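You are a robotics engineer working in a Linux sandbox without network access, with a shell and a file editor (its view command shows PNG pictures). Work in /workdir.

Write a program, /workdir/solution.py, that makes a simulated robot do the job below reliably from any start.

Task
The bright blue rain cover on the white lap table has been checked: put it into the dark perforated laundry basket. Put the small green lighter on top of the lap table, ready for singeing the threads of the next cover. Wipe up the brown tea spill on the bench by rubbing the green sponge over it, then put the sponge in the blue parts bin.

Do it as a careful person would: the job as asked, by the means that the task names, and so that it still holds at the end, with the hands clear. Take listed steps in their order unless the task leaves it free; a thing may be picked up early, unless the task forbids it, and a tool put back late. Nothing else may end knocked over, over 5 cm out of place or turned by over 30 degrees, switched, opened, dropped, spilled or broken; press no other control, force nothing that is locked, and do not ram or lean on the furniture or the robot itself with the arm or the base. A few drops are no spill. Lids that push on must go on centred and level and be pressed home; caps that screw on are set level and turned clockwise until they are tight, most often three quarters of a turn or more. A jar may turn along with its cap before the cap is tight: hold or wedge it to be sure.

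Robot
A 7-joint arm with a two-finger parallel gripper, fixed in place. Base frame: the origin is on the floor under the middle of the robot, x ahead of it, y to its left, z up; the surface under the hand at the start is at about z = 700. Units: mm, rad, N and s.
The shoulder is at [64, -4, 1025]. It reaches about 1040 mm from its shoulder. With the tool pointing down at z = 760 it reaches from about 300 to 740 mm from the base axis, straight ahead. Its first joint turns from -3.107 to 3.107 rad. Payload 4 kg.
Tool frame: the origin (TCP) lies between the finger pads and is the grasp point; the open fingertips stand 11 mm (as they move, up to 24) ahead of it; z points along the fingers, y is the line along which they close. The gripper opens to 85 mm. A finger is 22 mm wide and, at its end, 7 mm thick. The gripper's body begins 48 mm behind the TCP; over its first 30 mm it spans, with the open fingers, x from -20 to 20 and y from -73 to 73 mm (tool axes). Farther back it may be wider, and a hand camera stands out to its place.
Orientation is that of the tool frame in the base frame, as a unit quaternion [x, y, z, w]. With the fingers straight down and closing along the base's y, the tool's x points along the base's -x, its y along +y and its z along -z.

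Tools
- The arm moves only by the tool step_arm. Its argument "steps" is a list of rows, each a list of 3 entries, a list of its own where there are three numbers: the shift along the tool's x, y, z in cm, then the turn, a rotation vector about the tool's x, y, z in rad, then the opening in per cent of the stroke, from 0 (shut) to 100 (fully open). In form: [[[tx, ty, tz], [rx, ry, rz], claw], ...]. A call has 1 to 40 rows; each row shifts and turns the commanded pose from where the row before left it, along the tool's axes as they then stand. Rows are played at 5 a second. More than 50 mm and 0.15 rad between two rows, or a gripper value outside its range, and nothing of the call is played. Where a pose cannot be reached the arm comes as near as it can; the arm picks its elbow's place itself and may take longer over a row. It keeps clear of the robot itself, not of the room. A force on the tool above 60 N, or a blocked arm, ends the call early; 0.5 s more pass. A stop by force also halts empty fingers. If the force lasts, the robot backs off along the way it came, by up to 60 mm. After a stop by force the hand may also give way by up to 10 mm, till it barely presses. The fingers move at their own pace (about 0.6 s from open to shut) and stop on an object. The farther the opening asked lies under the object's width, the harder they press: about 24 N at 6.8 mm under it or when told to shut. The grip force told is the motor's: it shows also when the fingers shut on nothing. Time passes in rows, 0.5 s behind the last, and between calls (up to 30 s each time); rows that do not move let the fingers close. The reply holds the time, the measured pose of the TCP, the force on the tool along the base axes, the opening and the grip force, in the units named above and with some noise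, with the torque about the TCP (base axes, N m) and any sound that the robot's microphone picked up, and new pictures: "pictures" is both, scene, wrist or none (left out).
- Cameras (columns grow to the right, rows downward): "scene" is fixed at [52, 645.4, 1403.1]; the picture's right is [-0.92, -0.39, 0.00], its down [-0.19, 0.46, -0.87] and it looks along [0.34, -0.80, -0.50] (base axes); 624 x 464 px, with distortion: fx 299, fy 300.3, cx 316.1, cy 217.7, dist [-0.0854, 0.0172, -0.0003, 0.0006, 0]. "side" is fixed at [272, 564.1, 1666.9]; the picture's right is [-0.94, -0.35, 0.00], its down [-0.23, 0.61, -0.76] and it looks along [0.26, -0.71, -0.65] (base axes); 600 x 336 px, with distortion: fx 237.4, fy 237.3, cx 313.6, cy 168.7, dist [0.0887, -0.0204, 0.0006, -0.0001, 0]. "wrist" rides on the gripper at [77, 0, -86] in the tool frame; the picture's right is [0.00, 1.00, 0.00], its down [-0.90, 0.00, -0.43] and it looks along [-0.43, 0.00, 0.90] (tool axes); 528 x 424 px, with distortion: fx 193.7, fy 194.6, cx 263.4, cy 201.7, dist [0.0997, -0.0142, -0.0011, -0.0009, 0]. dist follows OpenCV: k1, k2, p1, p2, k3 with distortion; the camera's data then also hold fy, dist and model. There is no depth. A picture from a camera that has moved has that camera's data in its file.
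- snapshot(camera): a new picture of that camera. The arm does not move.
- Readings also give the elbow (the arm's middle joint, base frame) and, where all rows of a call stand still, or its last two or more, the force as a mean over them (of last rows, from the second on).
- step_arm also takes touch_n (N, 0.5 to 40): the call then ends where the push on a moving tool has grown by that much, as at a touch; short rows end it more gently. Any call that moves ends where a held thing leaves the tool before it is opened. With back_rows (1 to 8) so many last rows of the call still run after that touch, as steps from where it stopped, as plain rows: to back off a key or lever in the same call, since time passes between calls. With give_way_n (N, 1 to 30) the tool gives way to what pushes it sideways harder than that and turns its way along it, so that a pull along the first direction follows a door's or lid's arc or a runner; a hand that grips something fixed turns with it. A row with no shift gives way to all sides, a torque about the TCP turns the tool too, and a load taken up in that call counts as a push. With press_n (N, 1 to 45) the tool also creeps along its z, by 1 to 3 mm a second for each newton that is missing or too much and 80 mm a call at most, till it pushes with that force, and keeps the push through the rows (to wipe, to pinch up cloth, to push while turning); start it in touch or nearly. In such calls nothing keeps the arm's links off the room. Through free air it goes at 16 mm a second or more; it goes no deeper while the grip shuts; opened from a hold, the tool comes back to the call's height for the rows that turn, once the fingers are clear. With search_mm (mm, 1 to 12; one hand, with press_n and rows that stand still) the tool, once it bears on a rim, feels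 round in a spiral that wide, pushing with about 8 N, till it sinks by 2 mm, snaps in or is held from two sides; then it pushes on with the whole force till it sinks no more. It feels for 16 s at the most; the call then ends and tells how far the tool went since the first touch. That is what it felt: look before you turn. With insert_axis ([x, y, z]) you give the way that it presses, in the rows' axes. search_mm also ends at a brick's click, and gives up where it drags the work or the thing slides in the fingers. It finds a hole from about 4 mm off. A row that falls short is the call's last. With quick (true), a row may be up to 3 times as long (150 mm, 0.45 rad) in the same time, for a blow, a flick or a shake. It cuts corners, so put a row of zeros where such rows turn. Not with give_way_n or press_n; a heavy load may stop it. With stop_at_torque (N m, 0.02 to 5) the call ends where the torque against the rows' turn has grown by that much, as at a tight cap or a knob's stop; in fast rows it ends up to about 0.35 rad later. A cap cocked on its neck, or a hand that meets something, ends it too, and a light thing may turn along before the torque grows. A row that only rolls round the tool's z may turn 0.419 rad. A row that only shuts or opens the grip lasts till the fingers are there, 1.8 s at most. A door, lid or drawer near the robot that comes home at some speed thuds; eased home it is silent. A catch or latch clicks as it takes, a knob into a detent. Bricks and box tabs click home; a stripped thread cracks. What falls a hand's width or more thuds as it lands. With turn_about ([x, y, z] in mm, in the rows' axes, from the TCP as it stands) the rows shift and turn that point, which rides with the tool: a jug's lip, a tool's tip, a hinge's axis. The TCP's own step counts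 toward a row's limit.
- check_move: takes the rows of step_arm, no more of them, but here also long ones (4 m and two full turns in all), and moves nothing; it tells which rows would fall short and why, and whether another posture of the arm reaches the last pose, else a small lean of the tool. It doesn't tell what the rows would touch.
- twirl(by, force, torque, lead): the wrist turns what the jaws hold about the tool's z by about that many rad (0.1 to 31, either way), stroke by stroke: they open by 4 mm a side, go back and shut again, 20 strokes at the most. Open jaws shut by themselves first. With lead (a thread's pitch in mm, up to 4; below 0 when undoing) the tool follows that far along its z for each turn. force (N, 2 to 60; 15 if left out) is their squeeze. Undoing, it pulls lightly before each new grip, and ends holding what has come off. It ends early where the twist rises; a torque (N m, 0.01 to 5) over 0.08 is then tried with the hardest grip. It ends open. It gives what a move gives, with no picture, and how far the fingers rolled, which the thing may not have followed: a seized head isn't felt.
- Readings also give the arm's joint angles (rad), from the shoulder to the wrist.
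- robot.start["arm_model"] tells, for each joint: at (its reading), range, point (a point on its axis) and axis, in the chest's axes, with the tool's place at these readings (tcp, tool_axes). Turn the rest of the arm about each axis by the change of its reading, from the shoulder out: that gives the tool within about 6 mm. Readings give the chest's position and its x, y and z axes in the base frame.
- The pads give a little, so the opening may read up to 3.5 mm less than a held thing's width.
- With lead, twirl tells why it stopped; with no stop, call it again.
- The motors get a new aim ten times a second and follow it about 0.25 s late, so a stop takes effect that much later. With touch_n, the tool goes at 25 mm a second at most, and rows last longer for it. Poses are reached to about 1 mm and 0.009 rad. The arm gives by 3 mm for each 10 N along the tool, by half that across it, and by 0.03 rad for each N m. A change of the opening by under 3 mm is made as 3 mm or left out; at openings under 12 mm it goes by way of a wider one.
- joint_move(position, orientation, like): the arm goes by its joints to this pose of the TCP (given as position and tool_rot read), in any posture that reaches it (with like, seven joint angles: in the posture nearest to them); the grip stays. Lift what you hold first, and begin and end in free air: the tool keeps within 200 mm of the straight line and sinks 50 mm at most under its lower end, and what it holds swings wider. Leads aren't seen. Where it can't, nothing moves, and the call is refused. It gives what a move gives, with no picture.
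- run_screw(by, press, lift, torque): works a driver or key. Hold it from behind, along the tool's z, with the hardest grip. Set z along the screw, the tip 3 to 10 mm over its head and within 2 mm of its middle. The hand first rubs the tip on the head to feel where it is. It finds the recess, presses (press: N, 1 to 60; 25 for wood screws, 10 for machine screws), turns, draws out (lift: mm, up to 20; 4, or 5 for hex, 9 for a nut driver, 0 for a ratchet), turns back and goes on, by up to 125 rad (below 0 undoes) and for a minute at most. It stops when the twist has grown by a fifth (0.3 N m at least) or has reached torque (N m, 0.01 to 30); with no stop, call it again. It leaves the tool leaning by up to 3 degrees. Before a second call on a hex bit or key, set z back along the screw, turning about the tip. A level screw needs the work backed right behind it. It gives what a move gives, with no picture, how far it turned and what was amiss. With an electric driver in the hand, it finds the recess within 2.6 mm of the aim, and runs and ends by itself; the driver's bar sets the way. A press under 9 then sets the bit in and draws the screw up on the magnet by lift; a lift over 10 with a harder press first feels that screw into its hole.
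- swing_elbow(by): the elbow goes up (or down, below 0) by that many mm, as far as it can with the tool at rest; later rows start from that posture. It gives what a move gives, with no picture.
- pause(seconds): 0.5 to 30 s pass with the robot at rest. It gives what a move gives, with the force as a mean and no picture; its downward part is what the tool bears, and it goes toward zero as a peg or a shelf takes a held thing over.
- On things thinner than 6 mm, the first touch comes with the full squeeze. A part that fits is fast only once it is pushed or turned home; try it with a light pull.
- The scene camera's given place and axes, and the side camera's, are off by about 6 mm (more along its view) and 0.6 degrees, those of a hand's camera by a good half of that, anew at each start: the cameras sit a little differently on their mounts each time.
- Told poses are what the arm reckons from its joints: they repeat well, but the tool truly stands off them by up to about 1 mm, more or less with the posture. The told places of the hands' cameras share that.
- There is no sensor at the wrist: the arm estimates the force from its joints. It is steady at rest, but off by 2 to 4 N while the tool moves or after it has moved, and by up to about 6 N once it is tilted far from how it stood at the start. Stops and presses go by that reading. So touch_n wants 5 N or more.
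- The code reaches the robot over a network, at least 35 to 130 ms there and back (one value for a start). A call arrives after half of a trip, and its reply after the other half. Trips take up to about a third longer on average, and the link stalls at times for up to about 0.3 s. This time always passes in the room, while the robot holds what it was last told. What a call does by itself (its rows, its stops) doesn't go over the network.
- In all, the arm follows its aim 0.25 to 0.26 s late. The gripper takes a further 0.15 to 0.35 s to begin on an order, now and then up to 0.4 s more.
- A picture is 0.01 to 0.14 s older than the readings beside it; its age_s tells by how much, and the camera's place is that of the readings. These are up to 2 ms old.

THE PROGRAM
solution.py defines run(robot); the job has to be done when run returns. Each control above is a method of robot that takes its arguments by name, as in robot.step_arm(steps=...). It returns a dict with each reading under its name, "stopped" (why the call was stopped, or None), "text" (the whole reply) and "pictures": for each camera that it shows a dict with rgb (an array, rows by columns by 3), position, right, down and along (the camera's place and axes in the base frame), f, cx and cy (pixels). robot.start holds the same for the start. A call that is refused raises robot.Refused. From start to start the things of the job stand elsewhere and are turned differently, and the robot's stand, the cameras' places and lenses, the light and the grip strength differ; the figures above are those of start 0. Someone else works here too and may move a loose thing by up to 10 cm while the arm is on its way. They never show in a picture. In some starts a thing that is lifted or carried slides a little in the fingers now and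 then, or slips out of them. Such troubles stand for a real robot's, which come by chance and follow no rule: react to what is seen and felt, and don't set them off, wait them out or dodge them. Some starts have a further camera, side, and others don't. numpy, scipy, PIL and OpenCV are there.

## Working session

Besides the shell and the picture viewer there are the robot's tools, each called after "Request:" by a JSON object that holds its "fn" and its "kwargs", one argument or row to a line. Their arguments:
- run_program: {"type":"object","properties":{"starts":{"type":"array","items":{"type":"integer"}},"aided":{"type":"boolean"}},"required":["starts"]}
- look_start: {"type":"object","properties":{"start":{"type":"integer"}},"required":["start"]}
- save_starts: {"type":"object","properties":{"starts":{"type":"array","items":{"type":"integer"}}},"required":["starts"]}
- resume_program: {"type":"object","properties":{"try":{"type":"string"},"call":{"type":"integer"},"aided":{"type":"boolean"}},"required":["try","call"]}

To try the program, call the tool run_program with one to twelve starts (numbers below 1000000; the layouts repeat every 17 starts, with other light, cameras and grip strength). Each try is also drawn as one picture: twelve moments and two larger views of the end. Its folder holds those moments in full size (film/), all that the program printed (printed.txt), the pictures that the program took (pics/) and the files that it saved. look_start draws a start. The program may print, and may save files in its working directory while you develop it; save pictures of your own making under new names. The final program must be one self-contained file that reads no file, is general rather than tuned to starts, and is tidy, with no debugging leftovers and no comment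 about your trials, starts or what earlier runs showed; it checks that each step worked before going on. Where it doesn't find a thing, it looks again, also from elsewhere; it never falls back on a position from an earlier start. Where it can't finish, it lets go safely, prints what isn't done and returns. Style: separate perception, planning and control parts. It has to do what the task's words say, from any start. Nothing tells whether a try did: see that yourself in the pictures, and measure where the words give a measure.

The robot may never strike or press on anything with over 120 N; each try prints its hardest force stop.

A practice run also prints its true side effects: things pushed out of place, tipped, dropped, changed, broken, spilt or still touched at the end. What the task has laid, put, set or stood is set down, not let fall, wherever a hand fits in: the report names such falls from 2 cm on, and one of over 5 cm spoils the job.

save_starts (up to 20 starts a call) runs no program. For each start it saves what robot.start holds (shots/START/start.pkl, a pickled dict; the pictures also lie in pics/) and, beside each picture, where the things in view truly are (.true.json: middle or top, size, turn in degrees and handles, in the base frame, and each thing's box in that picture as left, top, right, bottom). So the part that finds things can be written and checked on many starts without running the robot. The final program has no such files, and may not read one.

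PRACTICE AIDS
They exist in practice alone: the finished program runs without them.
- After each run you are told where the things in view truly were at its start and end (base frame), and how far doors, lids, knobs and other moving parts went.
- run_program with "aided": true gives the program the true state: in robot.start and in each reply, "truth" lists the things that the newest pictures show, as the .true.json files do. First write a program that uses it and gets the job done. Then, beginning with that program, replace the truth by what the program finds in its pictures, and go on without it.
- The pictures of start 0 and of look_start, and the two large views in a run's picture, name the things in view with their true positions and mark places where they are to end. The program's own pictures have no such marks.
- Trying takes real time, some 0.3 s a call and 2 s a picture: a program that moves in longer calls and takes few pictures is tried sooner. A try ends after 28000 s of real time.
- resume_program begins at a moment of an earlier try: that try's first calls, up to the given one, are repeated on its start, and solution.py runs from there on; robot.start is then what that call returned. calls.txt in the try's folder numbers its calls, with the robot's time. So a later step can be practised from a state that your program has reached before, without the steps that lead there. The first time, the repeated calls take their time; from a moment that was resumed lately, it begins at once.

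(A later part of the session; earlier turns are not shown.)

Request:
{"fn": "run_program", "kwargs": {
  "starts": [101,102,103,104,105,106,107,108,109,110,111,112]
}}

```text
start 101: the program ran to its end; ended at 228 s after 110 calls; force stops 0; side effects: none; picture: runs/033_start101/film.png
truly, at the start (base frame, mm): bright blue rain cover middle [894.0, 233.0, 960.0], its own corners (two of the hem, then the upper outer ends) [[809.0, 319.0, 967.0], [803.0, 182.0, 959.0], [954.0, 80.0, 971.0], [999.0, 347.0, 959.0]], the middle of its top edge [983.0, 217.0, 953.0], 90% lying open; laundry basket middle [820.0, -465.0, 874.0], turned -90.0 degrees; thread lighter middle [261.0, 282.0, 706.0], turned 178.0 degrees; lap table top top [830.0, 130.0, 950.0], turned -90.0 degrees; scouring sponge middle [380.0, -180.0, 713.0]; parts bin middle [340.0, -397.0, 762.0], turned -165.0 degrees
truly, at the end (base frame, mm): bright blue rain cover middle [787.0, -459.0, 785.0], its own corners (two of the hem, then the upper outer ends) [[742.0, -420.0, 746.0], [721.0, -453.0, 797.0], [768.0, -453.0, 734.0], [853.0, -416.0, 750.0]], the middle of its top edge [863.0, -493.0, 776.0], 37% lying open; laundry basket middle [820.0, -465.0, 874.0], turned -90.0 degrees; thread lighter middle [789.0, 151.0, 956.0], turned -168.0 degrees; lap table top top [831.0, 130.0, 950.0], turned -90.0 degrees; scouring sponge middle [358.0, -397.0, 717.0]; parts bin middle [340.0, -397.0, 762.0], turned -165.0 degrees; bottle cap middle [558.0, -258.0, 891.0], turned 110.0 degrees
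truly, parts that move: left folding leg turns from 0 (shut) to 96 (open) degrees: -0 at the start, -0 to 0.2 on the way, 0.2 at the end; right folding leg turns from 0 (shut) to 96 (open) degrees: -0 at the start, -0 to -0 on the way, -0 at the end
The job is done.

start 102: the program ran to its end; ended at 205 s after 96 calls; force stops 0; side effects: none; picture: runs/033_start102/film.png
truly, at the start (base frame, mm): bright blue rain cover middle [844.0, 83.0, 960.0], its own corners (two of the hem, then the upper outer ends) [[759.0, 169.0, 967.0], [753.0, 32.0, 959.0], [904.0, -70.0, 971.0], [949.0, 197.0, 959.0]], the middle of its top edge [933.0, 67.0, 953.0], 90% lying open; laundry basket middle [770.0, -615.0, 874.0], turned -90.0 degrees; thread lighter middle [350.0, 143.0, 706.0], turned -124.0 degrees; lap table top top [780.0, -20.0, 950.0], turned -90.0 degrees; scouring sponge middle [330.0, -330.0, 713.0]; parts bin middle [336.0, -597.0, 762.0], turned 11.0 degrees
truly, at the end (base frame, mm): bright blue rain cover middle [705.0, -610.0, 780.0], its own corners (two of the hem, then the upper outer ends) [[683.0, -577.0, 730.0], [642.0, -574.0, 767.0], [717.0, -610.0, 737.0], [771.0, -588.0, 747.0]], the middle of its top edge [774.0, -656.0, 803.0], 34% lying open; laundry basket middle [770.0, -615.0, 874.0], turned -90.0 degrees; thread lighter middle [784.0, -1.0, 956.0], turned 180.0 degrees; lap table top top [780.0, -20.0, 950.0], turned -90.0 degrees; scouring sponge middle [356.0, -596.0, 717.0]; parts bin middle [336.0, -597.0, 762.0], turned 11.0 degrees
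truly, parts that move: left folding leg turns from 0 (shut) to 96 (open) degrees: -0 at the start, -0 to 0.2 on the way, 0.2 at the end; right folding leg turns from 0 (shut) to 96 (open) degrees: -0 at the start, -0 to -0 on the way, -0 at the end
The job is done.

start 103: the program ran to its end; ended at 197 s after 96 calls; force stops 0; side effects: none; picture: runs/033_start103/film.png
truly, at the start (base frame, mm): bright blue rain cover middle [894.0, 433.0, 960.0], its own corners (two of the hem, then the upper outer ends) [[809.0, 519.0, 967.0], [803.0, 382.0, 959.0], [954.0, 280.0, 971.0], [999.0, 547.0, 959.0]], the middle of its top edge [983.0, 417.0, 953.0], 90% lying open; laundry basket middle [820.0, -265.0, 874.0], turned -90.0 degrees; thread lighter middle [248.0, 181.0, 706.0], turned 102.0 degrees; lap table top top [830.0, 330.0, 950.0], turned -90.0 degrees; scouring sponge middle [380.0, 20.0, 713.0]; parts bin middle [360.0, -147.0, 762.0], turned 98.0 degrees; bottle cap middle [558.0, -58.0, 891.0], turned 110.0 degrees
truly, at the end (base frame, mm): bright blue rain cover middle [804.0, -289.0, 795.0], its own corners (two of the hem, then the upper outer ends) [[768.0, -255.0, 766.0], [732.0, -286.0, 851.0], [759.0, -256.0, 739.0], [860.0, -272.0, 738.0]], the middle of its top edge [848.0, -333.0, 772.0], 32% lying open; laundry basket middle [820.0, -265.0, 874.0], turned -90.0 degrees; thread lighter middle [783.0, 230.0, 956.0], turned 18.0 degrees; lap table top top [830.0, 330.0, 950.0], turned -90.0 degrees; scouring sponge middle [364.0, -163.0, 717.0]; parts bin middle [360.0, -147.0, 762.0], turned 98.0 degrees; bottle cap middle [558.0, -58.0, 891.0], turned 110.0 degrees; water bottle middle [558.0, -58.0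, 799.0], turned 110.0 degrees
truly, parts that move: right folding leg turns from 0 (shut) to 96 (open) degrees: -0 at the start, -0 to -0 on the way, -0 at the end; left folding leg turns from 0 (shut) to 96 (open) degrees: -0 at the start, -0 to -0 on the way, -0 at the end
The job is done.

start 104: the program ran to its end; ended at 201 s after 97 calls; force stops 0; side effects: none; picture: runs/033_start104/film.png
truly, at the start (base frame, mm): bright blue rain cover middle [844.0, 183.0, 960.0], its own corners (two of the hem, then the upper outer ends) [[759.0, 269.0, 967.0], [753.0, 132.0, 959.0], [904.0, 30.0, 971.0], [949.0, 297.0, 959.0]], the middle of its top edge [933.0, 167.0, 953.0], 90% lying open; laundry basket middle [770.0, -515.0, 874.0], turned -90.0 degrees; thread lighter middle [323.0, 367.0, 706.0], turned -77.0 degrees; lap table top top [780.0, 80.0, 950.0], turned -90.0 degrees; scouring sponge middle [330.0, -230.0, 713.0]; parts bin middle [317.0, -449.0, 762.0], turned -41.0 degrees
truly, at the end (base frame, mm): bright blue rain cover middle [717.0, -510.0, 787.0], its own corners (two of the hem, then the upper outer ends) [[742.0, -422.0, 782.0], [641.0, -498.0, 771.0], [711.0, -509.0, 732.0], [755.0, -515.0, 762.0]], the middle of its top edge [794.0, -554.0, 811.0], 39% lying open; laundry basket middle [770.0, -515.0, 874.0], turned -90.0 degrees; thread lighter middle [808.0, 103.0, 956.0], turned -172.0 degrees; lap table top top [781.0, 80.0, 950.0], turned -90.0 degrees; scouring sponge middle [334.0, -462.0, 717.0]; parts bin middle [317.0, -449.0, 762.0], turned -41.0 degrees; bottle cap middle [508.0, -308.0, 891.0], turned 110.0 degrees
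truly, parts that move: left folding leg turns from 0 (shut) to 96 (open) degrees: -0 at the start, -0 to 0.2 on the way, 0.2 at the end; right folding leg turns from 0 (shut) to 96 (open) degrees: -0 at the start, -0 to -0 on the way, -0 at the end
The job is done.

start 105: the program ran to its end; ended at 198 s after 96 calls; force stops 0; side effects: none; picture: runs/033_start105/film.png
truly, at the start (base frame, mm): bright blue rain cover middle [844.0, 83.0, 960.0], its own corners (two of the hem, then the upper outer ends) [[759.0, 169.0, 967.0], [753.0, 32.0, 959.0], [904.0, -70.0, 971.0], [949.0, 197.0, 959.0]], the middle of its top edge [933.0, 67.0, 953.0], 90% lying open; laundry basket middle [770.0, -615.0, 874.0], turned -90.0 degrees; thread lighter middle [345.0, -48.0, 706.0], turned -87.0 degrees; lap table top top [780.0, -20.0, 950.0], turned -90.0 degrees; scouring sponge middle [330.0, -330.0, 713.0]; parts bin middle [296.0, -549.0, 762.0], turned 31.0 degrees; bottle cap middle [508.0, -408.0, 891.0], turned 110.0 degrees
truly, at the end (base frame, mm): bright blue rain cover middle [732.0, -581.0, 782.0], its own corners (two of the hem, then the upper outer ends) [[784.0, -549.0, 760.0], [681.0, -519.0, 776.0], [730.0, -661.0, 754.0], [730.0, -606.0, 753.0]], the middle of its top edge [794.0, -610.0, 769.0], 37% lying open; laundry basket middle [770.0, -615.0, 874.0], turned -90.0 degrees; thread lighter middle [799.0, 0.0, 956.0], turned 0.0 degrees; lap table top top [780.0, -20.0, 950.0], turned -90.0 degrees; scouring sponge middle [284.0, -558.0, 717.0]; parts bin middle [296.0, -549.0, 762.0], turned 31.0 degrees
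truly, parts that move: left folding leg turns from 0 (shut) to 96 (open) degrees: -0 at the start, -0 to 0.1 on the way, 0.1 at the end; right folding leg turns from 0 (shut) to 96 (open) degrees: -0 at the start, -0 to -0 on the way, -0 at the end
The job is done.

start 106: the program ran to its end; ended at 214 s after 111 calls; force stops 0; side effects: none; picture: runs/033_start106/film.png
truly, at the start (base frame, mm): bright blue rain cover middle [844.0, 383.0, 960.0], its own corners (two of the hem, then the upper outer ends) [[759.0, 469.0, 967.0], [753.0, 332.0, 959.0], [904.0, 230.0, 971.0], [949.0, 497.0, 959.0]], the middle of its top edge [933.0, 367.0, 953.0], 90% lying open; laundry basket middle [770.0, -315.0, 874.0], turned -90.0 degrees; thread lighter middle [323.0, 552.0, 706.0], turned -80.0 degrees; lap table top top [780.0, 280.0, 950.0], turned -90.0 degrees; scouring sponge middle [330.0, -30.0, 713.0]; parts bin middle [347.0, -303.0, 762.0], turned -165.0 degrees; bottle cap middle [508.0, -108.0, 891.0], turned 110.0 degrees
truly, at the end (base frame, mm): bright blue rain cover middle [752.0, -329.0, 783.0], its own corners (two of the hem, then the upper outer ends) [[741.0, -270.0, 756.0], [680.0, -304.0, 775.0], [708.0, -298.0, 742.0], [813.0, -338.0, 739.0]], the middle of its top edge [794.0, -382.0, 769.0], 37% lying open; laundry basket middle [770.0, -315.0, 874.0], turned -90.0 degrees; thread lighter middle [779.0, 297.0, 956.0], turned -158.0 degrees; lap table top top [780.0, 280.0, 950.0], turned -90.0 degrees; scouring sponge middle [363.0, -299.0, 717.0]; parts bin middle [347.0, -303.0, 762.0], turned -165.0 degrees; bottle cap middle [508.0, -108.0, 891.0], turned 110.0 degrees; water bottle middle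 [508.0, -108.0, 799.0], turned 110.0 degrees
truly, parts that move: left folding leg turns from 0 (shut) to 96 (open) degrees: -0 at the start, -0 to 0.1 on the way, -0 at the end; right folding leg turns from 0 (shut) to 96 (open) degrees: -0 at the start, -0 to -0 on the way, -0 at the end
The job is done.

start 107: the program ran to its end; ended at 203 s after 97 calls; force stops 0; side effects: none; picture: runs/033_start107/film.png
truly, at the start (base frame, mm): bright blue rain cover middle [844.0, 183.0, 960.0], its own corners (two of the hem, then the upper outer ends) [[759.0, 269.0, 967.0], [753.0, 132.0, 959.0], [904.0, 30.0, 971.0], [949.0, 297.0, 959.0]], the middle of its top edge [933.0, 167.0, 953.0], 90% lying open; laundry basket middle [770.0, -515.0, 874.0], turned -90.0 degrees; thread lighter middle [322.0, 266.0, 706.0], turned -13.0 degrees; lap table top top [780.0, 80.0, 950.0], turned -90.0 degrees; scouring sponge middle [330.0, -230.0, 713.0]; parts bin middle [288.0, -398.0, 762.0], turned -119.0 degrees
truly, at the end (base frame, mm): bright blue rain cover middle [723.0, -513.0, 781.0], its own corners (two of the hem, then the upper outer ends) [[677.0, -486.0, 738.0], [651.0, -489.0, 788.0], [714.0, -505.0, 733.0], [784.0, -485.0, 755.0]], the middle of its top edge [800.0, -553.0, 796.0], 39% lying open; laundry basket middle [770.0, -515.0, 874.0], turned -90.0 degrees; thread lighter middle [790.0, 98.0, 956.0], turned 8.0 degrees; lap table top top [780.0, 80.0, 950.0], turned -90.0 degrees; scouring sponge middle [279.0, -417.0, 717.0]; parts bin middle [288.0, -398.0, 762.0], turned -119.0 degrees; bottle cap middle [508.0, -308.0, 891.0], turned 110.0 degrees
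truly, parts that move: left folding leg turns from 0 (shut) to 96 (open) degrees: -0 at the start, -0 to -0 on the way, 0 at the end; right folding leg turns from 0 (shut) to 96 (open) degrees: -0 at the start, -0 to -0 on the way, -0 at the end
The job is done.

start 108: the program ran to its end; ended at 188 s after 96 calls; force stops 0; side effects: none; picture: runs/033_start108/film.png
truly, at the start (base frame, mm): bright blue rain cover middle [844.0, 183.0, 960.0], its own corners (two of the hem, then the upper outer ends) [[759.0, 269.0, 967.0], [753.0, 132.0, 959.0], [904.0, 30.0, 971.0], [949.0, 297.0, 959.0]], the middle of its top edge [933.0, 167.0, 953.0], 90% lying open; laundry basket middle [770.0, -515.0, 874.0], turned -90.0 degrees; thread lighter middle [441.0, 208.0, 706.0], turned -85.0 degrees; lap table top top [780.0, 80.0, 950.0], turned -90.0 degrees; scouring sponge middle [330.0, -230.0, 713.0]; parts bin middle [312.0, -400.0, 762.0], turned 71.0 degrees; bottle cap middle [508.0, -308.0, 891.0], turned 110.0 degrees
truly, at the end (base frame, mm): bright blue rain cover middle [731.0, -488.0, 781.0], its own corners (two of the hem, then the upper outer ends) [[716.0, -429.0, 764.0], [680.0, -500.0, 780.0], [708.0, -495.0, 742.0], [796.0, -502.0, 743.0]], the middle of its top edge [749.0, -568.0, 791.0], 35% lying open; laundry basket middle [770.0, -515.0, 874.0], turned -90.0 degrees; thread lighter middle [809.0, 99.0, 956.0], turned -173.0 degrees; lap table top top [780.0, 80.0, 950.0], turned -90.0 degrees; scouring sponge middle [308.0, -419.0, 717.0]; parts bin middle [312.0, -400.0, 762.0], turned 71.0 degrees; bottle cap middle [508.0, -308.0, 891.0], turned 110.0 degrees
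truly, parts that move: left folding leg turns from 0 (shut) to 96 (open) degrees: -0 at the start, -0 to -0 on the way, 0 at the end; right folding leg turns from 0 (shut) to 96 (open) degrees: -0 at the start, -0 to -0 on the way, -0 at the end
The job is done.

start 109: the program ran to its end; ended at 192 s after 96 calls; force stops 0; side effects: none; picture: runs/033_start109/film.png
truly, at the start (base frame, mm): bright blue rain cover middle [844.0, 283.0, 960.0], its own corners (two of the hem, then the upper outer ends) [[759.0, 370.0, 967.0], [753.0, 232.0, 959.0], [904.0, 130.0, 971.0], [949.0, 397.0, 959.0]], the middle of its top edge [933.0, 267.0, 953.0], 90% lying open; laundry basket middle [770.0, -415.0, 874.0], turned -90.0 degrees; thread lighter middle [280.0, 294.0, 706.0], turned 154.0 degrees; lap table top top [780.0, 180.0, 950.0], turned -90.0 degrees; scouring sponge middle [330.0, -130.0, 713.0]; parts bin middle [265.0, -280.0, 762.0], turned 26.0 degrees; bottle cap middle [508.0, -208.0, 891.0], turned 110.0 degrees
truly, at the end (base frame, mm): bright blue rain cover middle [790.0, -426.0, 786.0], its own corners (two of the hem, then the upper outer ends) [[762.0, -411.0, 767.0], [711.0, -390.0, 828.0], [765.0, -416.0, 745.0], [856.0, -457.0, 725.0]], the middle of its top edge [830.0, -494.0, 805.0], 36% lying open; laundry basket middle [770.0, -415.0, 874.0], turned -90.0 degrees; thread lighter middle [786.0, 202.0, 956.0], turned -164.0 degrees; lap table top top [780.0, 180.0, 950.0], turned -90.0 degrees; scouring sponge middle [282.0, -271.0, 717.0]; parts bin middle [265.0, -280.0, 762.0], turned 26.0 degrees; bottle cap middle [508.0, -208.0, 891.0], turned 110.0 degrees
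truly, parts that move: left folding leg turns from 0 (shut) to 96 (open) degrees: -0 at the start, -0 to 0.1 on the way, 0.1 at the end; right folding leg turns from 0 (shut) to 96 (open) degrees: -0 at the start, -0 to -0 on the way, -0 at the end
The job is done.

start 110: the program ran to its end; ended at 200 s after 96 calls; force stops 0; side effects: none; picture: runs/033_start110/film.png
truly, at the start (base frame, mm): bright blue rain cover middle [844.0, 283.0, 960.0], its own corners (two of the hem, then the upper outer ends) [[759.0, 369.0, 967.0], [753.0, 232.0, 959.0], [904.0, 130.0, 971.0], [949.0, 397.0, 959.0]], the middle of its top edge [933.0, 267.0, 953.0], 90% lying open; laundry basket middle [770.0, -415.0, 874.0], turned -90.0 degrees; thread lighter middle [201.0, 403.0, 706.0], turned -105.0 degrees; lap table top top [780.0, 180.0, 950.0], turned -90.0 degrees; scouring sponge middle [330.0, -130.0, 713.0]; parts bin middle [278.0, -324.0, 762.0], turned 60.0 degrees
truly, at the end (base frame, mm): bright blue rain cover middle [762.0, -437.0, 791.0], its own corners (two of the hem, then the upper outer ends) [[715.0, -422.0, 775.0], [696.0, -418.0, 829.0], [739.0, -428.0, 760.0], [837.0, -415.0, 734.0]], the middle of its top edge [831.0, -476.0, 777.0], 33% lying open; laundry basket middle [770.0, -415.0, 874.0], turned -90.0 degrees; thread lighter middle [789.0, 202.0, 956.0], turned -165.0 degrees; lap table top top [780.0, 180.0, 950.0], turned -90.0 degrees; scouring sponge middle [267.0, -343.0, 717.0]; parts bin middle [278.0, -324.0, 762.0], turned 60.0 degrees; bottle cap middle [508.0, -208.0, 891.0], turned 110.0 degrees
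truly, parts that move: left folding leg turns from 0 (shut) to 96 (open) degrees: -0 at the start, -0 to -0 on the way, 0 at the end; right folding leg turns from 0 (shut) to 96 (open) degrees: -0 at the start, -0 to -0 on the way, -0 at the end
The job is done.

start 111: the program ran to its end; ended at 194 s after 96 calls; force stops 0; side effects: none; picture: runs/033_start111/film.png
truly, at the start (base frame, mm): bright blue rain cover middle [844.0, 383.0, 960.0], its own corners (two of the hem, then the upper outer ends) [[759.0, 469.0, 967.0], [753.0, 332.0, 959.0], [904.0, 230.0, 971.0], [949.0, 497.0, 959.0]], the middle of its top edge [933.0, 367.0, 953.0], 90% lying open; laundry basket middle [770.0, -315.0, 874.0], turned -90.0 degrees; thread lighter middle [266.0, 266.0, 706.0], turned 10.0 degrees; lap table top top [780.0, 280.0, 950.0], turned -90.0 degrees; scouring sponge middle [330.0, -30.0, 713.0]; parts bin middle [272.0, -251.0, 762.0], turned 154.0 degrees; bottle cap middle [508.0, -108.0, 891.0], turned 110.0 degrees
truly, at the end (base frame, mm): bright blue rain cover middle [768.0, -326.0, 791.0], its own corners (two of the hem, then the upper outer ends) [[727.0, -284.0, 776.0], [719.0, -280.0, 856.0], [732.0, -324.0, 751.0], [844.0, -340.0, 724.0]], the middle of its top edge [814.0, -384.0, 780.0], 35% lying open; laundry basket middle [770.0, -315.0, 874.0], turned -90.0 degrees; thread lighter middle [742.0, 295.0, 956.0], turned 23.0 degrees; lap table top top [780.0, 280.0, 950.0], turned -90.0 degrees; scouring sponge middle [288.0, -260.0, 717.0]; parts bin middle [272.0, -251.0, 762.0], turned 154.0 degrees; bottle cap middle [508.0, -108.0, 891.0], turned 110.0 degrees; water bottle middle [508.0, -108.0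, 799.0], turned 110.0 degrees
truly, parts that move: left folding leg turns from 0 (shut) to 96 (open) degrees: -0 at the start, -0 to -0 on the way, -0 at the end; right folding leg turns from 0 (shut) to 96 (open) degrees: -0 at the start, -0 to -0 on the way, -0 at the end
The job is done.

start 112: the program ran to its end; ended at 190 s after 96 calls; force stops 0; side effects: none; picture: runs/033_start112/film.png
truly, at the start (base frame, mm): bright blue rain cover middle [844.0, 383.0, 960.0], its own corners (two of the hem, then the upper outer ends) [[759.0, 469.0, 967.0], [753.0, 332.0, 959.0], [904.0, 230.0, 971.0], [949.0, 497.0, 959.0]], the middle of its top edge [933.0, 367.0, 953.0], 90% lying open; laundry basket middle [770.0, -315.0, 874.0], turned -90.0 degrees; thread lighter middle [395.0, 383.0, 706.0], turned -176.0 degrees; lap table top top [780.0, 280.0, 950.0], turned -90.0 degrees; scouring sponge middle [330.0, -30.0, 713.0]; parts bin middle [315.0, -284.0, 762.0], turned -136.0 degrees; bottle cap middle [508.0, -108.0, 891.0], turned 110.0 degrees
truly, at the end (base frame, mm): bright blue rain cover middle [766.0, -329.0, 789.0], its own corners (two of the hem, then the upper outer ends) [[752.0, -278.0, 753.0], [690.0, -347.0, 847.0], [730.0, -313.0, 741.0], [844.0, -349.0, 732.0]], the middle of its top edge [799.0, -385.0, 765.0], 36% lying open; laundry basket middle [770.0, -315.0, 874.0], turned -90.0 degrees; thread lighter middle [754.0, 298.0, 956.0], turned -157.0 degrees; lap table top top [780.0, 280.0, 950.0], turned -90.0 degrees; scouring sponge middle [302.0, -300.0, 717.0]; parts bin middle [315.0, -284.0, 762.0], turned -136.0 degrees; bottle cap middle [508.0, -108.0, 891.0], turned 110.0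 degrees; water bottle middle [508.0, -108.0, 799.0], turned 110.0 degrees
truly, parts that move: left folding leg turns from 0 (shut) to 96 (open) degrees: -0 at the start, -0 to 0.1 on the way, 0.1 at the end; right folding leg turns from 0 (shut) to 96 (open) degrees: -0 at the start, -0 to -0 on the way, -0 at the end
The job is done.
```

```bash
cd /workdir && grep -h -i -E "PRINT|Setback" runs/033_start*/log.txt | sort | uniq -c | head -20; cat t22.py; python t22.py 'runs/033_start*'
```

```text
     12 PRINT The job is done.
from data import *
import sys,re
# before / after wipe crops, rectified on the bench
ims=[]
for run in sorted(glob.glob(sys.argv[1])):
    L=open(run+'/log.txt').read().split('\n')
    last=0; before=after=None; place=None
    for l in L:
        m=re.match(r'#(\d+) snapshot',l)
        if m: last=int(m.group(1))
        if l.strip().startswith('find_spill -> A'):
            before=last; place=np.array([float(x) for x in re.search(r'\)\[(.*?)\]',l).group(1).split()])
        if l.strip().startswith('spill_left'): after=last
    g=B.grid_round(place,90,700,1.0); col=[]
    for n in (before,after):
        v=rv(run,n); col.append(np.clip(v.sample(v.rgb,g),0,255).astype(np.uint8)[::-1,::-1])
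    im=np.ascontiguousarray(np.vstack(col)); cv2.putText(im,run.split('start')[1],(5,20),0,0.7,(255,0,0),2); ims.append(im)
save('v/a.png',ims,8)
```

```bash
cd /workdir && cat src/p1_perception.py
```

```text
# ======================================================================================
# Perception
# ======================================================================================

def disc(radius):
    return cv2.getStructuringElement(cv2.MORPH_ELLIPSE, (2 * radius + 1,) * 2)


def opened(mask, radius):
    return cv2.morphologyEx(mask.astype(np.uint8), cv2.MORPH_OPEN, disc(radius)) > 0


def closed(mask, radius):
    return cv2.morphologyEx(mask.astype(np.uint8), cv2.MORPH_CLOSE, disc(radius)) > 0


def grown(mask, radius):
    return cv2.dilate(mask.astype(np.uint8), disc(radius)) > 0


def blobs(mask, least):
    """The connected parts of a mask that have at least so many pixels, largest first."""
    _, labels, stats, _ = cv2.connectedComponentsWithStats(mask.astype(np.uint8))
    areas = stats[1:, cv2.CC_STAT_AREA]
    return [labels == i + 1 for i in np.argsort(-areas) if areas[i] >= least]


def pixels_of(mask):
    return np.argwhere(mask)[:, ::-1].astype(float)


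class View:
    """A hand-camera picture, undistorted and white-balanced, with its colour masks."""

    def __init__(self, picture, pose, opening, held_length=0.0):
        self.told = (np.array(picture["position"], float),
                     np.array([picture["right"], picture["down"], picture["along"]], float))
        self.origin, self.axes = self.told
        self.lens = np.array([[picture["f"], 0, picture["cx"]],
                              [0, picture.get("fy", picture["f"]), picture["cy"]], [0, 0, 1.0]])
        raw = np.asarray(picture["rgb"], np.float32)
        self.shape = raw.shape[:2]
        maps = cv2.initUndistortRectifyMap(
            self.lens, np.array(picture.get("dist", np.zeros(5)), float), None, self.lens,
            self.shape[::-1], cv2.CV_32FC1)
        rgb = cv2.remap(cv2.GaussianBlur(raw, (0, 0), 0.6), *maps, cv2.INTER_LINEAR)
        self.framed = cv2.remap(np.ones(self.shape, np.float32), *maps, cv2.INTER_LINEAR) > 0.99
        self.usable = self.framed & ~self._hand(pose, opening, held_length)
        bright = rgb.max(axis=2)
        neutral = self.usable & (np.ptp(rgb, axis=2) < 0.2 * bright) & (bright > 45) & (bright < 240)
        if neutral.sum() > 2000:
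            rgb = rgb / np.median(rgb[neutral] / rgb[neutral].mean(axis=1, keepdims=True), axis=0)
        self.rgb = rgb.astype(np.float32) + 1.0
        self.red, self.green, self.blue = np.moveaxis(self.rgb, 2, 0)

    def remount(self, error):
        """Correct the camera's place by a shift and a turn, both in its own axes."""
        origin, axes = self.told
        self.origin = origin + error[:3] @ axes
        self.axes = Rotation.from_rotvec(error[3:]).as_matrix().T @ axes

    def overlook(self, mask):
        self.usable = self.usable & ~grown(mask, 3)

    def _hand(self, pose, opening, held_length):
        """The pixels that the gripper, or what it holds, may hide."""
        eye = (self.origin - pose.at) @ pose.axes
        rays = self.rays(np.moveaxis(np.indices(self.shape)[::-1], 0, 2)) @ pose.axes
        hidden = np.zeros(self.shape, bool)
        half, tip = opening / 2, fingertip_reach(opening)
        for x in {20.0, 0.0, -20.0, held_length / 2}:
            steps = (x - eye[0]) / np.minimum(rays[..., 0], -1e-6)
            y, z = np.abs(eye[1] + steps * rays[..., 1]), eye[2] + steps * rays[..., 2]
            if abs(x) <= 20:
                hidden |= (y > half - 7) & (y < half + 14) & (z < tip + 4 - abs(x) / 2)
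                hidden |= (y < 82) & (z < -16) & ((y > half - 14) | (z < -47))
            if held_length:
                hidden |= (y < half + 18) & (z < tip + 22)
        return hidden

    def project(self, points):
        """The pixels of base-frame points; far outside the picture for those behind it."""
        local = (np.asarray(points, float) - self.origin) @ self.axes.T
        depth = local[..., 2:]
        return np.where(depth > 5, (local / np.maximum(depth, 5) @ self.lens.T)[..., :2], -1e4)

    def rays(self, pixels):
        flat = (np.asarray(pixels, float) - self.lens[:2, 2]) / self.lens.diagonal()[:2]
        return flat @ self.axes[:2] + self.axes[2]

    def on_plane(self, pixels, z):
        rays = self.rays(pixels)
        return self.origin + rays * (z - self.origin[2]) / np.minimum(rays[..., 2:], -1e-3)

    def sample(self, image, points):
        """The image's values where a two-dimensional array of points appears in it."""
        uv = np.clip(self.project(points), -1e4, 1e4).astype(np.float32)
        return cv2.remap(np.asarray(image, np.float32), uv[..., 0], uv[..., 1], cv2.INTER_LINEAR)

    def sees(self, points):
        return self.sample(self.usable, np.reshape(points, (1, -1, 3)))[0] > 0.99

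    def outline(self, parts):
        """The mask that convex solids, each given by its corners, would fill."""
        mask = np.zeros(self.shape, np.uint8)
        for corners in parts:
            uv = self.project(corners)
            if np.abs(uv).max() < 9000:
                hull = cv2.convexHull(np.round(uv * 16).astype(np.int32))
                cv2.fillConvexPoly(mask, hull, 1, cv2.LINE_8, 4)
        return mask

    def hue(self, mask):
        colour = np.median(self.rgb[mask], axis=0).reshape(1, 1, 3)
        return cv2.cvtColor(colour, cv2.COLOR_RGB2HSV)[0, 0, 0]

    @cached_property
    def bright_blue(self):
        return closed((self.blue > 40) & (self.green < 0.36 * self.blue)
                      & (self.red < 0.22 * self.blue), 2)

    @cached_property
    def dull_blue(self):
        """Any blue but the turquoise and violet of the mats."""
        return closed((self.blue > 22) & (self.green < 0.76 * self.blue)
                      & (self.red < 0.7 * self.blue) & (self.red < self.green), 2)

    @cached_property
    def bin_blue(self):
        return self.dull_blue & ~self.bright_blue

    @cached_property
    def leaf_green(self):
        """Judged by the excess of green, which glare leaves much as it is."""
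        excess = self.green - np.maximum(self.red, self.blue)
        core = (excess > 12) & (excess > 0.13 * self.green)
        level = np.minimum(0.38 * cv2.dilate(excess, disc(4)), 0.28 * self.green)
        return grown(core, 2) & (excess > np.maximum(level, 7))

    @cached_property
    def greenish(self):
        """A lenient test, for what lies in deep shade."""
        return np.maximum(self.red, self.blue) < 0.93 * self.green

    @cached_property
    def tea_brown(self):
        return ((self.red - self.blue > 0.16 * self.green) & (self.blue > 0.55 * self.green)
                & (self.red > self.green) & (self.red < 1.26 * self.green))

    @cached_property
    def dark(self):
        bright = self.rgb.max(axis=2)
        limit = 0.3 * np.percentile(bright[self.usable], 90)
        return closed((bright < limit) & (self.red > 1.05 * self.blue), 3)

    @cached_property
    def pale(self):
        """White or pastel, as the lap table's top and its prints are."""
        bright = self.rgb.max(axis=2)
        light = bright > 0.62 * np.percentile(bright[self.usable], 95)
        warm = np.minimum(self.red, self.green * 1.45) > 0.9 * self.blue
        return closed(light & warm & (self.green > 0.6 * bright) & (self.red > 0.8 * bright), 2)

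    @cached_property
    def table_top(self):
        return self.pale | self.bright_blue


def miss_angle(first, second, first_pixels, second_pixels):
    """By what angle the rays of matched pixels in two views miss each other."""
    base = second.origin - first.origin
    a, b = (rays / np.linalg.norm(rays, axis=1, keepdims=True)
            for rays in (first.rays(first_pixels), second.rays(second_pixels)))
    across_a, across_b = np.cross(base, a), np.cross(base, b)
    return (across_a * b).sum(axis=1) / np.sqrt((across_a ** 2 + across_b ** 2).sum(axis=1))


def mount_error(views):
    """How the hand camera sits off its told place, from spots seen in several views."""
    sift, matcher = cv2.SIFT_create(1200, contrastThreshold=0.02), cv2.BFMatcher()
    spots = [sift.detectAndCompute(np.clip(view.rgb.mean(axis=2), 0, 255).astype(np.uint8),
                                   (~grown(~view.usable, 5)).astype(np.uint8)) for view in views]
    pairs = []
    for i, j in itertools.combinations(range(len(views)), 2):
        if min(len(spots[i][0]), len(spots[j][0])) < 10:
            continue
        if np.linalg.norm(views[i].origin - views[j].origin) < 60:
            continue
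        good = [best for best, rival in matcher.knnMatch(spots[i][1], spots[j][1], k=2)
                if best.distance < 0.75 * rival.distance]
        if len(good) >= 5:
            a = np.array([spots[i][0][match.queryIdx].pt for match in good])
            b = np.array([spots[j][0][match.trainIdx].pt for match in good])
            near = np.abs(miss_angle(views[i], views[j], a, b)) < 0.04
            pairs.append((views[i], views[j], a[near], b[near]))
    spread = np.array([3.0] * 3 + [0.006] * 3)

    def residuals(scaled):
        for view in views:
            view.remount(scaled * spread)
        return np.concatenate([miss_angle(*pair) / 0.002 for pair in pairs] + [scaled / 2])

    return least_squares(residuals, np.zeros(6), loss="cauchy", diff_step=1e-3).x * spread


def level_grid(x_range, y_range, z, step):
    x, y = np.meshgrid(np.arange(*x_range, step), np.arange(*y_range, step), indexing="ij")
    return np.dstack([x, y, np.full(x.shape, float(z))])


def grid_round(middle, reach, z, step):
    return level_grid((middle[0] - reach, middle[0] + reach),
                      (middle[1] - reach, middle[1] + reach), z, step)


def vote(views, colour, grid):
    """For each grid point: the share of views in which it has the colour, and their number."""
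    seen = sum(view.sample(view.usable, grid) for view in views)
    hits = sum(view.sample(getattr(view, colour) & view.usable, grid) for view in views)
    return hits / np.maximum(seen, 1e-3), seen


def rounded(length, width, z, radius=0.0):
    """The corners of a level rectangle with rounded corners."""
    points = []
    for k, (sx, sy) in enumerate([(1, 1), (-1, 1), (-1, -1), (1, -1)]):
        middle = np.array([sx * (length / 2 - radius), sy * (width / 2 - radius), z])
        angles = (k + np.linspace(0, 1, 4 if radius else 1)) * np.pi / 2
        points += [middle + radius * heading(angle) for angle in angles]
    return np.array(points)


def slab(length, width, low, high, radius=0.0):
    return np.vstack([rounded(length, width, low, radius), rounded(length, width, high, radius)])


def bin_walls():
    """Floor, low front, back and sides of the parts bin, whose front is at +x."""
    end, top = BIN[0] / 2, BIN[2] - 3
    profile = [(10 - end, 0), (end - 12, 0), (end, 66), (end, top), (-end, top)]

    def solid(edge, offsets):
        return np.array([(x, side * (BIN[1] / 2 - 5 + 5 * z / top - inward), z)
                         for x, z in edge for side, inward in offsets])

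    across = [solid(edge, [(1, 0), (-1, 0)]) for edge in (profile[:3], profile[::4])]
    return across + [solid(profile, [(side, 0), (side, 5)]) for side in (1, -1)]


BIN_SHAPE = bin_walls()
TABLE_SHAPE = [slab(*TABLE[:2], TABLE[2] - 12, TABLE[2], 55)]
BASKET_SHAPE = [np.vstack([rounded(BASKET[0] + 10, BASKET[1] + 10, BASKET[2] - 5, 50),
                           rounded(*BASKET_FOOT, 4, 30)])]


def fit_outline(views, masks, shape, guess):
    """Shift and turn a solid until its outlines cover the masks best in all the views."""
    gains = [(2 * mask.astype(np.float32) - 1) * view.usable for view, mask in zip(views, masks)]
    span = max(guess.size[:2])

    def placed(change):
        shift = np.array([change[0], change[1], 0.0])
        return replace(guess, foot=guess.foot + shift, yaw=guess.yaw + 2 * change[2] / span)

    def outlines(change):
        thing = placed(change)
        parts = [thing.to_base(part) for part in shape]
        return [view.outline(parts) for view in views]

    def loss(change):
        return -sum(cv2.sumElems(gain * drawn)[0] for gain, drawn in zip(gains, outlines(change)))

    best = np.zeros(3)
    for step in (0.08 * span, 0.015 * span):
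        simplex = np.vstack([best, best + step * np.eye(3)])
        best = minimize(loss, best, method="Nelder-Mead", options=dict(
            initial_simplex=simplex, xatol=0.3, fatol=3, maxfev=120)).x
    drawn = [(mask > 0) & view.usable for view, mask in zip(views, outlines(best))]
    filled = sum((mask & seen).sum() for mask, seen in zip(drawn, masks))
    area = sum((mask | (grown(mask, 12) & seen & view.usable)).sum()
               for view, mask, seen in zip(views, drawn, masks))
    return replace(placed(best), match=filled / max(area, 1))


def rough_place(views, colour, size, z, ring=0.0):
    """Where in the robot's reach a rectangle (or its rim) at height z has the colour most."""
    step = max(size[0] / 50, 5.0)
    grid = level_grid((100, 1250), (-1050, 950), z, step)
    share, seen = vote(views, colour, grid)
    gain = ((2 * share - 1) * np.minimum(seen, 2) / 2).astype(np.float32)
    cells = grid_round((0, 0), 0.75 * size[0], 0, step)
    best = (-np.inf, None, None)
    for yaw in np.arange(0, np.pi, np.pi / 18):
        inset = Thing(np.zeros(3), yaw, size).inset(cells)
        inside = (inset > 0) & ((inset < ring) | (ring == 0))
        border = (inset <= 0) & (inset > -3 * step)
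        kernel = inside / inside.sum() - 0.4 * border / border.sum()
        score = cv2.filter2D(gain, -1, kernel.astype(np.float32), borderType=cv2.BORDER_CONSTANT)
        index = np.unravel_index(score.argmax(), score.shape)
        if score[index] > best[0]:
            best = (score[index], grid[index], yaw)
    return Thing(np.array([best[1][0], best[1][1], BENCH]), best[2], size)


def showing(views, thing, share=0.3):
    """The views in which at least that share of the thing's top is to be seen."""
    own = level_grid((-0.5, 0.51), (-0.5, 0.51), 1.0, 0.2) * thing.size
    return [view for view in views if view.sees(thing.to_base(own)).mean() >= share]


def find_table(views):
    guess = rough_place(views, "table_top", TABLE, BENCH + TABLE[2])
    views = showing(views, guess)
    if not views:
        return None
    table = fit_outline(views, [view.table_top for view in views], TABLE_SHAPE, guess)
    return table if table.match > 0.7 else None


def find_basket(views):
    guess = rough_place(views, "dark", BASKET, BENCH + BASKET[2] - 10, ring=30)
    views = showing(views, guess)
    if not views:
        return None
    masks = [binary_fill_holes(view.dark) for view in views]
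    fits = [fit_outline(views, masks, BASKET_SHAPE, replace(guess, yaw=guess.yaw + extra))
            for extra in (0, np.pi / 2)]
    basket = max(fits, key=lambda fit: fit.match)
    return basket if basket.match > 0.45 else None


def find_bin(views, earlier=None):
    guess = rough_place(views, "bin_blue", BIN, BENCH + 0.6 * BIN[2])
    views = showing(views, guess, 0.5)
    if not views:
        return None
    masks = [binary_fill_holes(view.dull_blue) for view in views]
    guesses = [replace(guess, yaw=guess.yaw + quarter * np.pi / 2) for quarter in range(4)]
    fits = [fit_outline(views, masks, BIN_SHAPE, start) for start in guesses + [earlier] if start]
    found = max(fits, key=lambda fit: fit.match)
    return found if found.match > 0.8 else None


def if_moved(known, glimpsed):
    """A mere glimpse of a thing counts only where it is clearly not at its known place."""
    moved = glimpsed and (known is None or distance(glimpsed.foot, known.foot) > 30)
    return glimpsed if moved else known


def refit_table(views, table):
    """The lap table, sought near where it stood."""
    seen = fit_outline(views, [view.table_top for view in views], TABLE_SHAPE, table)
    return if_moved(table, seen if seen.match > 0.8 else None)


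def bin_has_moved(view, parts_bin):
    seen = fit_outline([view], [binary_fill_holes(view.dull_blue)], BIN_SHAPE, parts_bin)
    return seen.match < 0.6 or distance(seen.foot, parts_bin.foot) + 100 * abs(seen.yaw - parts_bin.yaw) > 20


def green_within(views, thing, z):
    """Whether the views agree on something green at height z, inside a thing's edge."""
    grid = grid_round(thing.foot, 0.6 * thing.size[0], z, 3)
    green, seen = vote(views, "leaf_green", grid)
    return ((green > 0.9) & (seen > 0.9) & (thing.inset(grid) > 0)).sum() * 9 > 400


def whole_blobs(view, mask, least):
    """The blobs of a mask that neither the hand nor the picture's edge cuts off."""
    rim = grown(~view.usable, 1)
    return [blob for blob in blobs(mask & view.usable, least) if (blob & rim).sum() < 4]


def match_box(view, blob, look, floor):
    """Lay a box on the floor so that its upper, painted part covers the blob best."""
    size, pixels = look.size, pixels_of(blob)
    points = view.on_plane(pixels, floor + size[2])[:, :2]
    if not 0.5 * size[0] < np.ptp(points, axis=0).max() < 2.2 * size[0]:
        return None
    middle, sides, degrees = cv2.minAreaRect(points.astype(np.float32))
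    yaw = np.radians(degrees) + (np.pi / 2 if sides[1] > sides[0] else 0)
    box = Thing(np.array([*middle, floor]), yaw, size)
    rim = look.rim * (box.foot - view.origin) @ view.axes[2] / view.lens[0, 0]
    solid = slab(size[0] - 2 * rim, size[1] - 2 * rim, (1 - look.painted) * size[2] + rim, size[2] - rim)
    for _ in range(3):
        drawn = view.outline([box.to_base(solid)]) > 0
        if not drawn.any():
            return None
        seen, modelled = view.on_plane([pixels.mean(axis=0), pixels_of(drawn).mean(axis=0)], box.top)
        box.foot = box.foot + seen - modelled
    box.match = (drawn & blob).sum() / (drawn | blob).sum()
    return box


def has_black_head(view, box):
    """Whether one end of a green box runs on into a black piece, as the lighter's does."""
    patch = level_grid((-3, 4), (-3, 4), box.size[2], 3)
    brightness = view.rgb.max(axis=2)
    beyond = (box.size[0] + LIGHTER_HEAD) / 2
    body, *ends = (view.sample(brightness, box.to_base(patch + [x, 0, 0])).mean()
                   for x in (0, beyond, -beyond))
    return min(ends) < 0.7 * body


def match_by_head(view, blob, look, floor):
    """Lay a box in a blob that it shares with other green, so that it ends in a black head."""
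    length, width, height = look.size
    grid = grid_round(view.on_plane(pixels_of(blob).mean(axis=0), floor), 110, floor + height, 2)
    brightness = view.rgb.max(axis=2)
    colourless = view.usable & (view.rgb.min(axis=2) > 0.45 * brightness)
    blackness = colourless * np.clip(3 - 4 * brightness / np.median(brightness[blob]), 0, 1)
    green, black = view.sample(blob, grid), view.sample(blackness, grid)
    if black[grown(green > 0.5, 6)].sum() < 15:
        return None
    cells = grid_round((1, 1), 61, 0, 2)

    def share(image, part):
        return cv2.filter2D(image, -1, part.astype(np.float32) / part.sum(), borderType=cv2.BORDER_CONSTANT)

    def best_at(yaw):
        body = Thing(np.zeros(3), yaw, look.size).inset(cells)
        head = Thing((length + LIGHTER_HEAD) / 2 * heading(yaw), yaw, (LIGHTER_HEAD, width)).inset(cells)
        contrast = share(black, head > 2) - share(black, (abs(head + 9) < 3) & (body < 0))
        score = (share(green, body > 0) ** 2 * np.sqrt(np.maximum(contrast, 0))
                 * (1 - 0.4 * share(green, abs(body + 5) < 3)))
        index = np.unravel_index(score.argmax(), score.shape)
        return Thing(grid[index] - height * UP, yaw, look.size, float(score[index]))

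    box = max(map(best_at, np.arange(0, 2 * np.pi, np.pi / 36)), key=lambda box: box.match)
    painted = blob & (view.outline([box.to_base(slab(length, width, 0, height))]) > 0)
    return box if painted.any() and look.hue[0] < view.hue(painted) < look.hue[1] else None


def sightings(view, kind, floor):
    """The boxes of one kind that a view may show, each with how well it matches."""
    for look in kind.looks:
        for blob in whole_blobs(view, getattr(view, look.colour), 12):
            box = match_box(view, blob, look, floor)
            if box:
                right_shade = look.hue[0] < view.hue(blob) < look.hue[1]
                right_end = not kind.black_head or has_black_head(view, box)
                box.match *= look.likelihood * (1 if right_shade else 0.7) * (1 if right_end else 0.7)
                yield box


def sightings_by_head(view, look, floor, allowed):
    boxes = [match_by_head(view, blob, look, floor) for blob in blobs(getattr(view, look.colour) & view.usable, 30)
             if allowed(view.on_plane(pixels_of(blob).mean(axis=0), floor))]
    return [box for box in boxes if box]


def find_box(views, kind, floor, allowed):
    """The likeliest box of one kind on a floor, among the places that are allowed."""
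    seen = [[box for box in sightings(view, kind, floor) if allowed(box.foot)] for view in views]
    if kind.black_head and all(box.match < 0.78 for box in itertools.chain(*seen)):
        seen = [boxes + sightings_by_head(view, kind.looks[0], floor, allowed) for view, boxes in zip(views, seen)]

    def support(box):
        same = [[other.match for other in boxes if distance(other.foot, box.foot) < 25] for boxes in seen]
        return sum(max(matches + [kind.doubtful]) - kind.doubtful for matches in same) + 0.1 * box.match

    best = max(itertools.chain(*seen), key=support, default=None)
    return best if best and best.match > kind.doubtful and support(best) > 0.1 else None


def box_is_there(view, box, kind):
    """Whether the top of a box still shows its colour where it was found."""
    top = box.to_base(level_grid((-0.3, 0.31), (-0.3, 0.31), 1.0, 0.1) * box.size)
    masks = [view.greenish] + [getattr(view, look.colour) for look in kind.looks]
    return max(view.sample(mask, top).mean() for mask in masks) > 0.6


def between_fingers(view, pose, colours):
    """Whether one of the colours shows at the fingertips."""
    spots = pose.to_base(level_grid((8, 30), (-8, 9), 24, 2))
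    return any(view.sample(getattr(view, colour), spots).mean() > 0.25 for colour in colours)


def find_spill(views, allowed):
    """The points of the brown patch that looks most like tea: flat, and on bare bench."""
    grid = level_grid((100, 800), (-900, 900), BENCH, 3)
    brown, seen = vote(views, "tea_brown", grid)

    def oddness(blob):
        surround = grown(blob, 8) & ~grown(blob, 3)
        view = max(views, key=lambda view: view.sees(grid[blob | surround]).mean())
        inner, outer = (view.sample(view.rgb, grid[part][None])[0] for part in (blob, surround))
        unrest = (outer.std(axis=0) / outer.mean(axis=0)).max()
        redness = np.median(inner[:, 0] / inner[:, 1])
        return unrest / 0.12 + brown[surround].mean() / 0.05 + max(redness - 1.08, 0) / 0.025

    patches = [blob for blob in blobs(opened((brown > 0.55) & (seen > 1.5), 3), 60)
               if allowed(grid[blob].mean(axis=0))]
    best = min(patches, key=oddness, default=None)
    return None if best is None or oddness(best) > 2.5 else grid[grown(best, 1)]


def spill_left(views, spill):
    """The points round a wiped spill that are still brown, and the share of it that was seen."""
    grid = grid_round(spill.mean(axis=0), np.ptp(spill, axis=0).max() / 2 + 40, BENCH, 2)
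    brown, seen = vote(views, "tea_brown", grid)
    in_sight = np.any([view.sees(spill) for view in views], axis=0)
    return grid[opened((brown > 0.55) & (seen > 0.9), 2)], in_sight.mean()


def floating_patches(views, colour, areas):
    """Middles of blobs of one colour and of a given true area that two views agree on."""
    spots = []
    for view in views:
        for blob in blobs(getattr(view, colour) & view.usable, 25):
            ray = view.rays(pixels_of(blob).mean(axis=0))
            length = np.linalg.norm(ray)
            spots.append((view.origin, ray / length, blob.sum() / view.lens[0, 0] ** 2 / length ** 3))
    for (start, ray, angle), (other_start, other_ray, other_angle) in itertools.combinations(spots, 2):
        if distance(start, other_start) < 60 or ray @ other_ray > 0.995:
            continue
        ranges = np.linalg.lstsq(np.column_stack([ray, -other_ray]), other_start - start, rcond=None)[0]
        ends = start + ranges[0] * ray, other_start + ranges[1] * other_ray
        small, large = sorted(np.array([angle, other_angle]) * ranges ** 2)
        agree = distance(*ends) < 6 + 0.25 * np.sqrt(small) and large < 2.5 * small
        if agree and ranges.min() > 60 and areas[0] < small and large < areas[1]:
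            yield np.mean(ends, axis=0)


def densest(points, radius):
    """The middle of the tightest crowd among the points, if there are any."""
    crowds = [[other for other in points if distance(point, other) < radius] for point in points]
    return np.median(max(crowds, key=len), axis=0) if crowds else None


def find_bottle(views, allowed):
    """The water bottle, by its blue cap."""
    caps = [point for point in floating_patches(views, "bin_blue", (400, 2600))
            if abs(point[2] - BENCH - BOTTLE[2]) < 35 and allowed(point)]
    cap = densest(caps, 25)
    return None if cap is None else Thing(np.array([cap[0], cap[1], BENCH]), 0.0, BOTTLE)


def locate_cover(views, allowed):
    """Roughly where in space the cover is, wherever it has come to lie."""
    patches = floating_patches(views, "bright_blue", (2000, 70000))
    return densest([point for point in patches if allowed(point)], 60)


@dataclass
class Cloth:
    """The points that a cloth covers on a level, and how far each is from its edge."""
    points: np.ndarray
    depth: np.ndarray

    @property
    def middle(self):
        return np.average(self.points, axis=0, weights=self.depth ** 2)


def find_cloth(views, grid, allowed):
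    """The largest bright blue patch on a level grid, among the places that are allowed."""
    step = distance(grid[0, 0], grid[0, 1])
    blue, _ = vote(views, "bright_blue", grid)
    patches = blobs(binary_fill_holes(closed((blue > 0.5) & allowed(grid), 2)), 1500 / step ** 2)
    if not patches:
        return None
    depth = cv2.distanceTransform(np.pad(patches[0], 1).astype(np.uint8), cv2.DIST_L2, 5)
    return Cloth(grid[patches[0]], step * depth[1:-1, 1:-1][patches[0]])


def cloth_is_there(view, cloth):
    """Whether the inner part of a cloth still shows where it was found."""
    inner = cloth.points[cloth.depth > 0.15 * cloth.depth.max()]
    inner = inner[view.sees(inner)]
    return len(inner) > 0 and view.sample(closed(view.bright_blue, 7), inner[None]).mean() > 0.82


def cover_on_rim(views, basket):
    """Whether some of the cover hangs over the basket's rim."""
    grid = grid_round(basket.foot, 320, basket.top, 5)
    blue, seen = vote(views, "bright_blue", grid)
    inset = basket.inset(grid)
    return ((blue > 0.9) & (seen > 1.5) & (inset > 0) & (inset < 20)).sum() > 12
```

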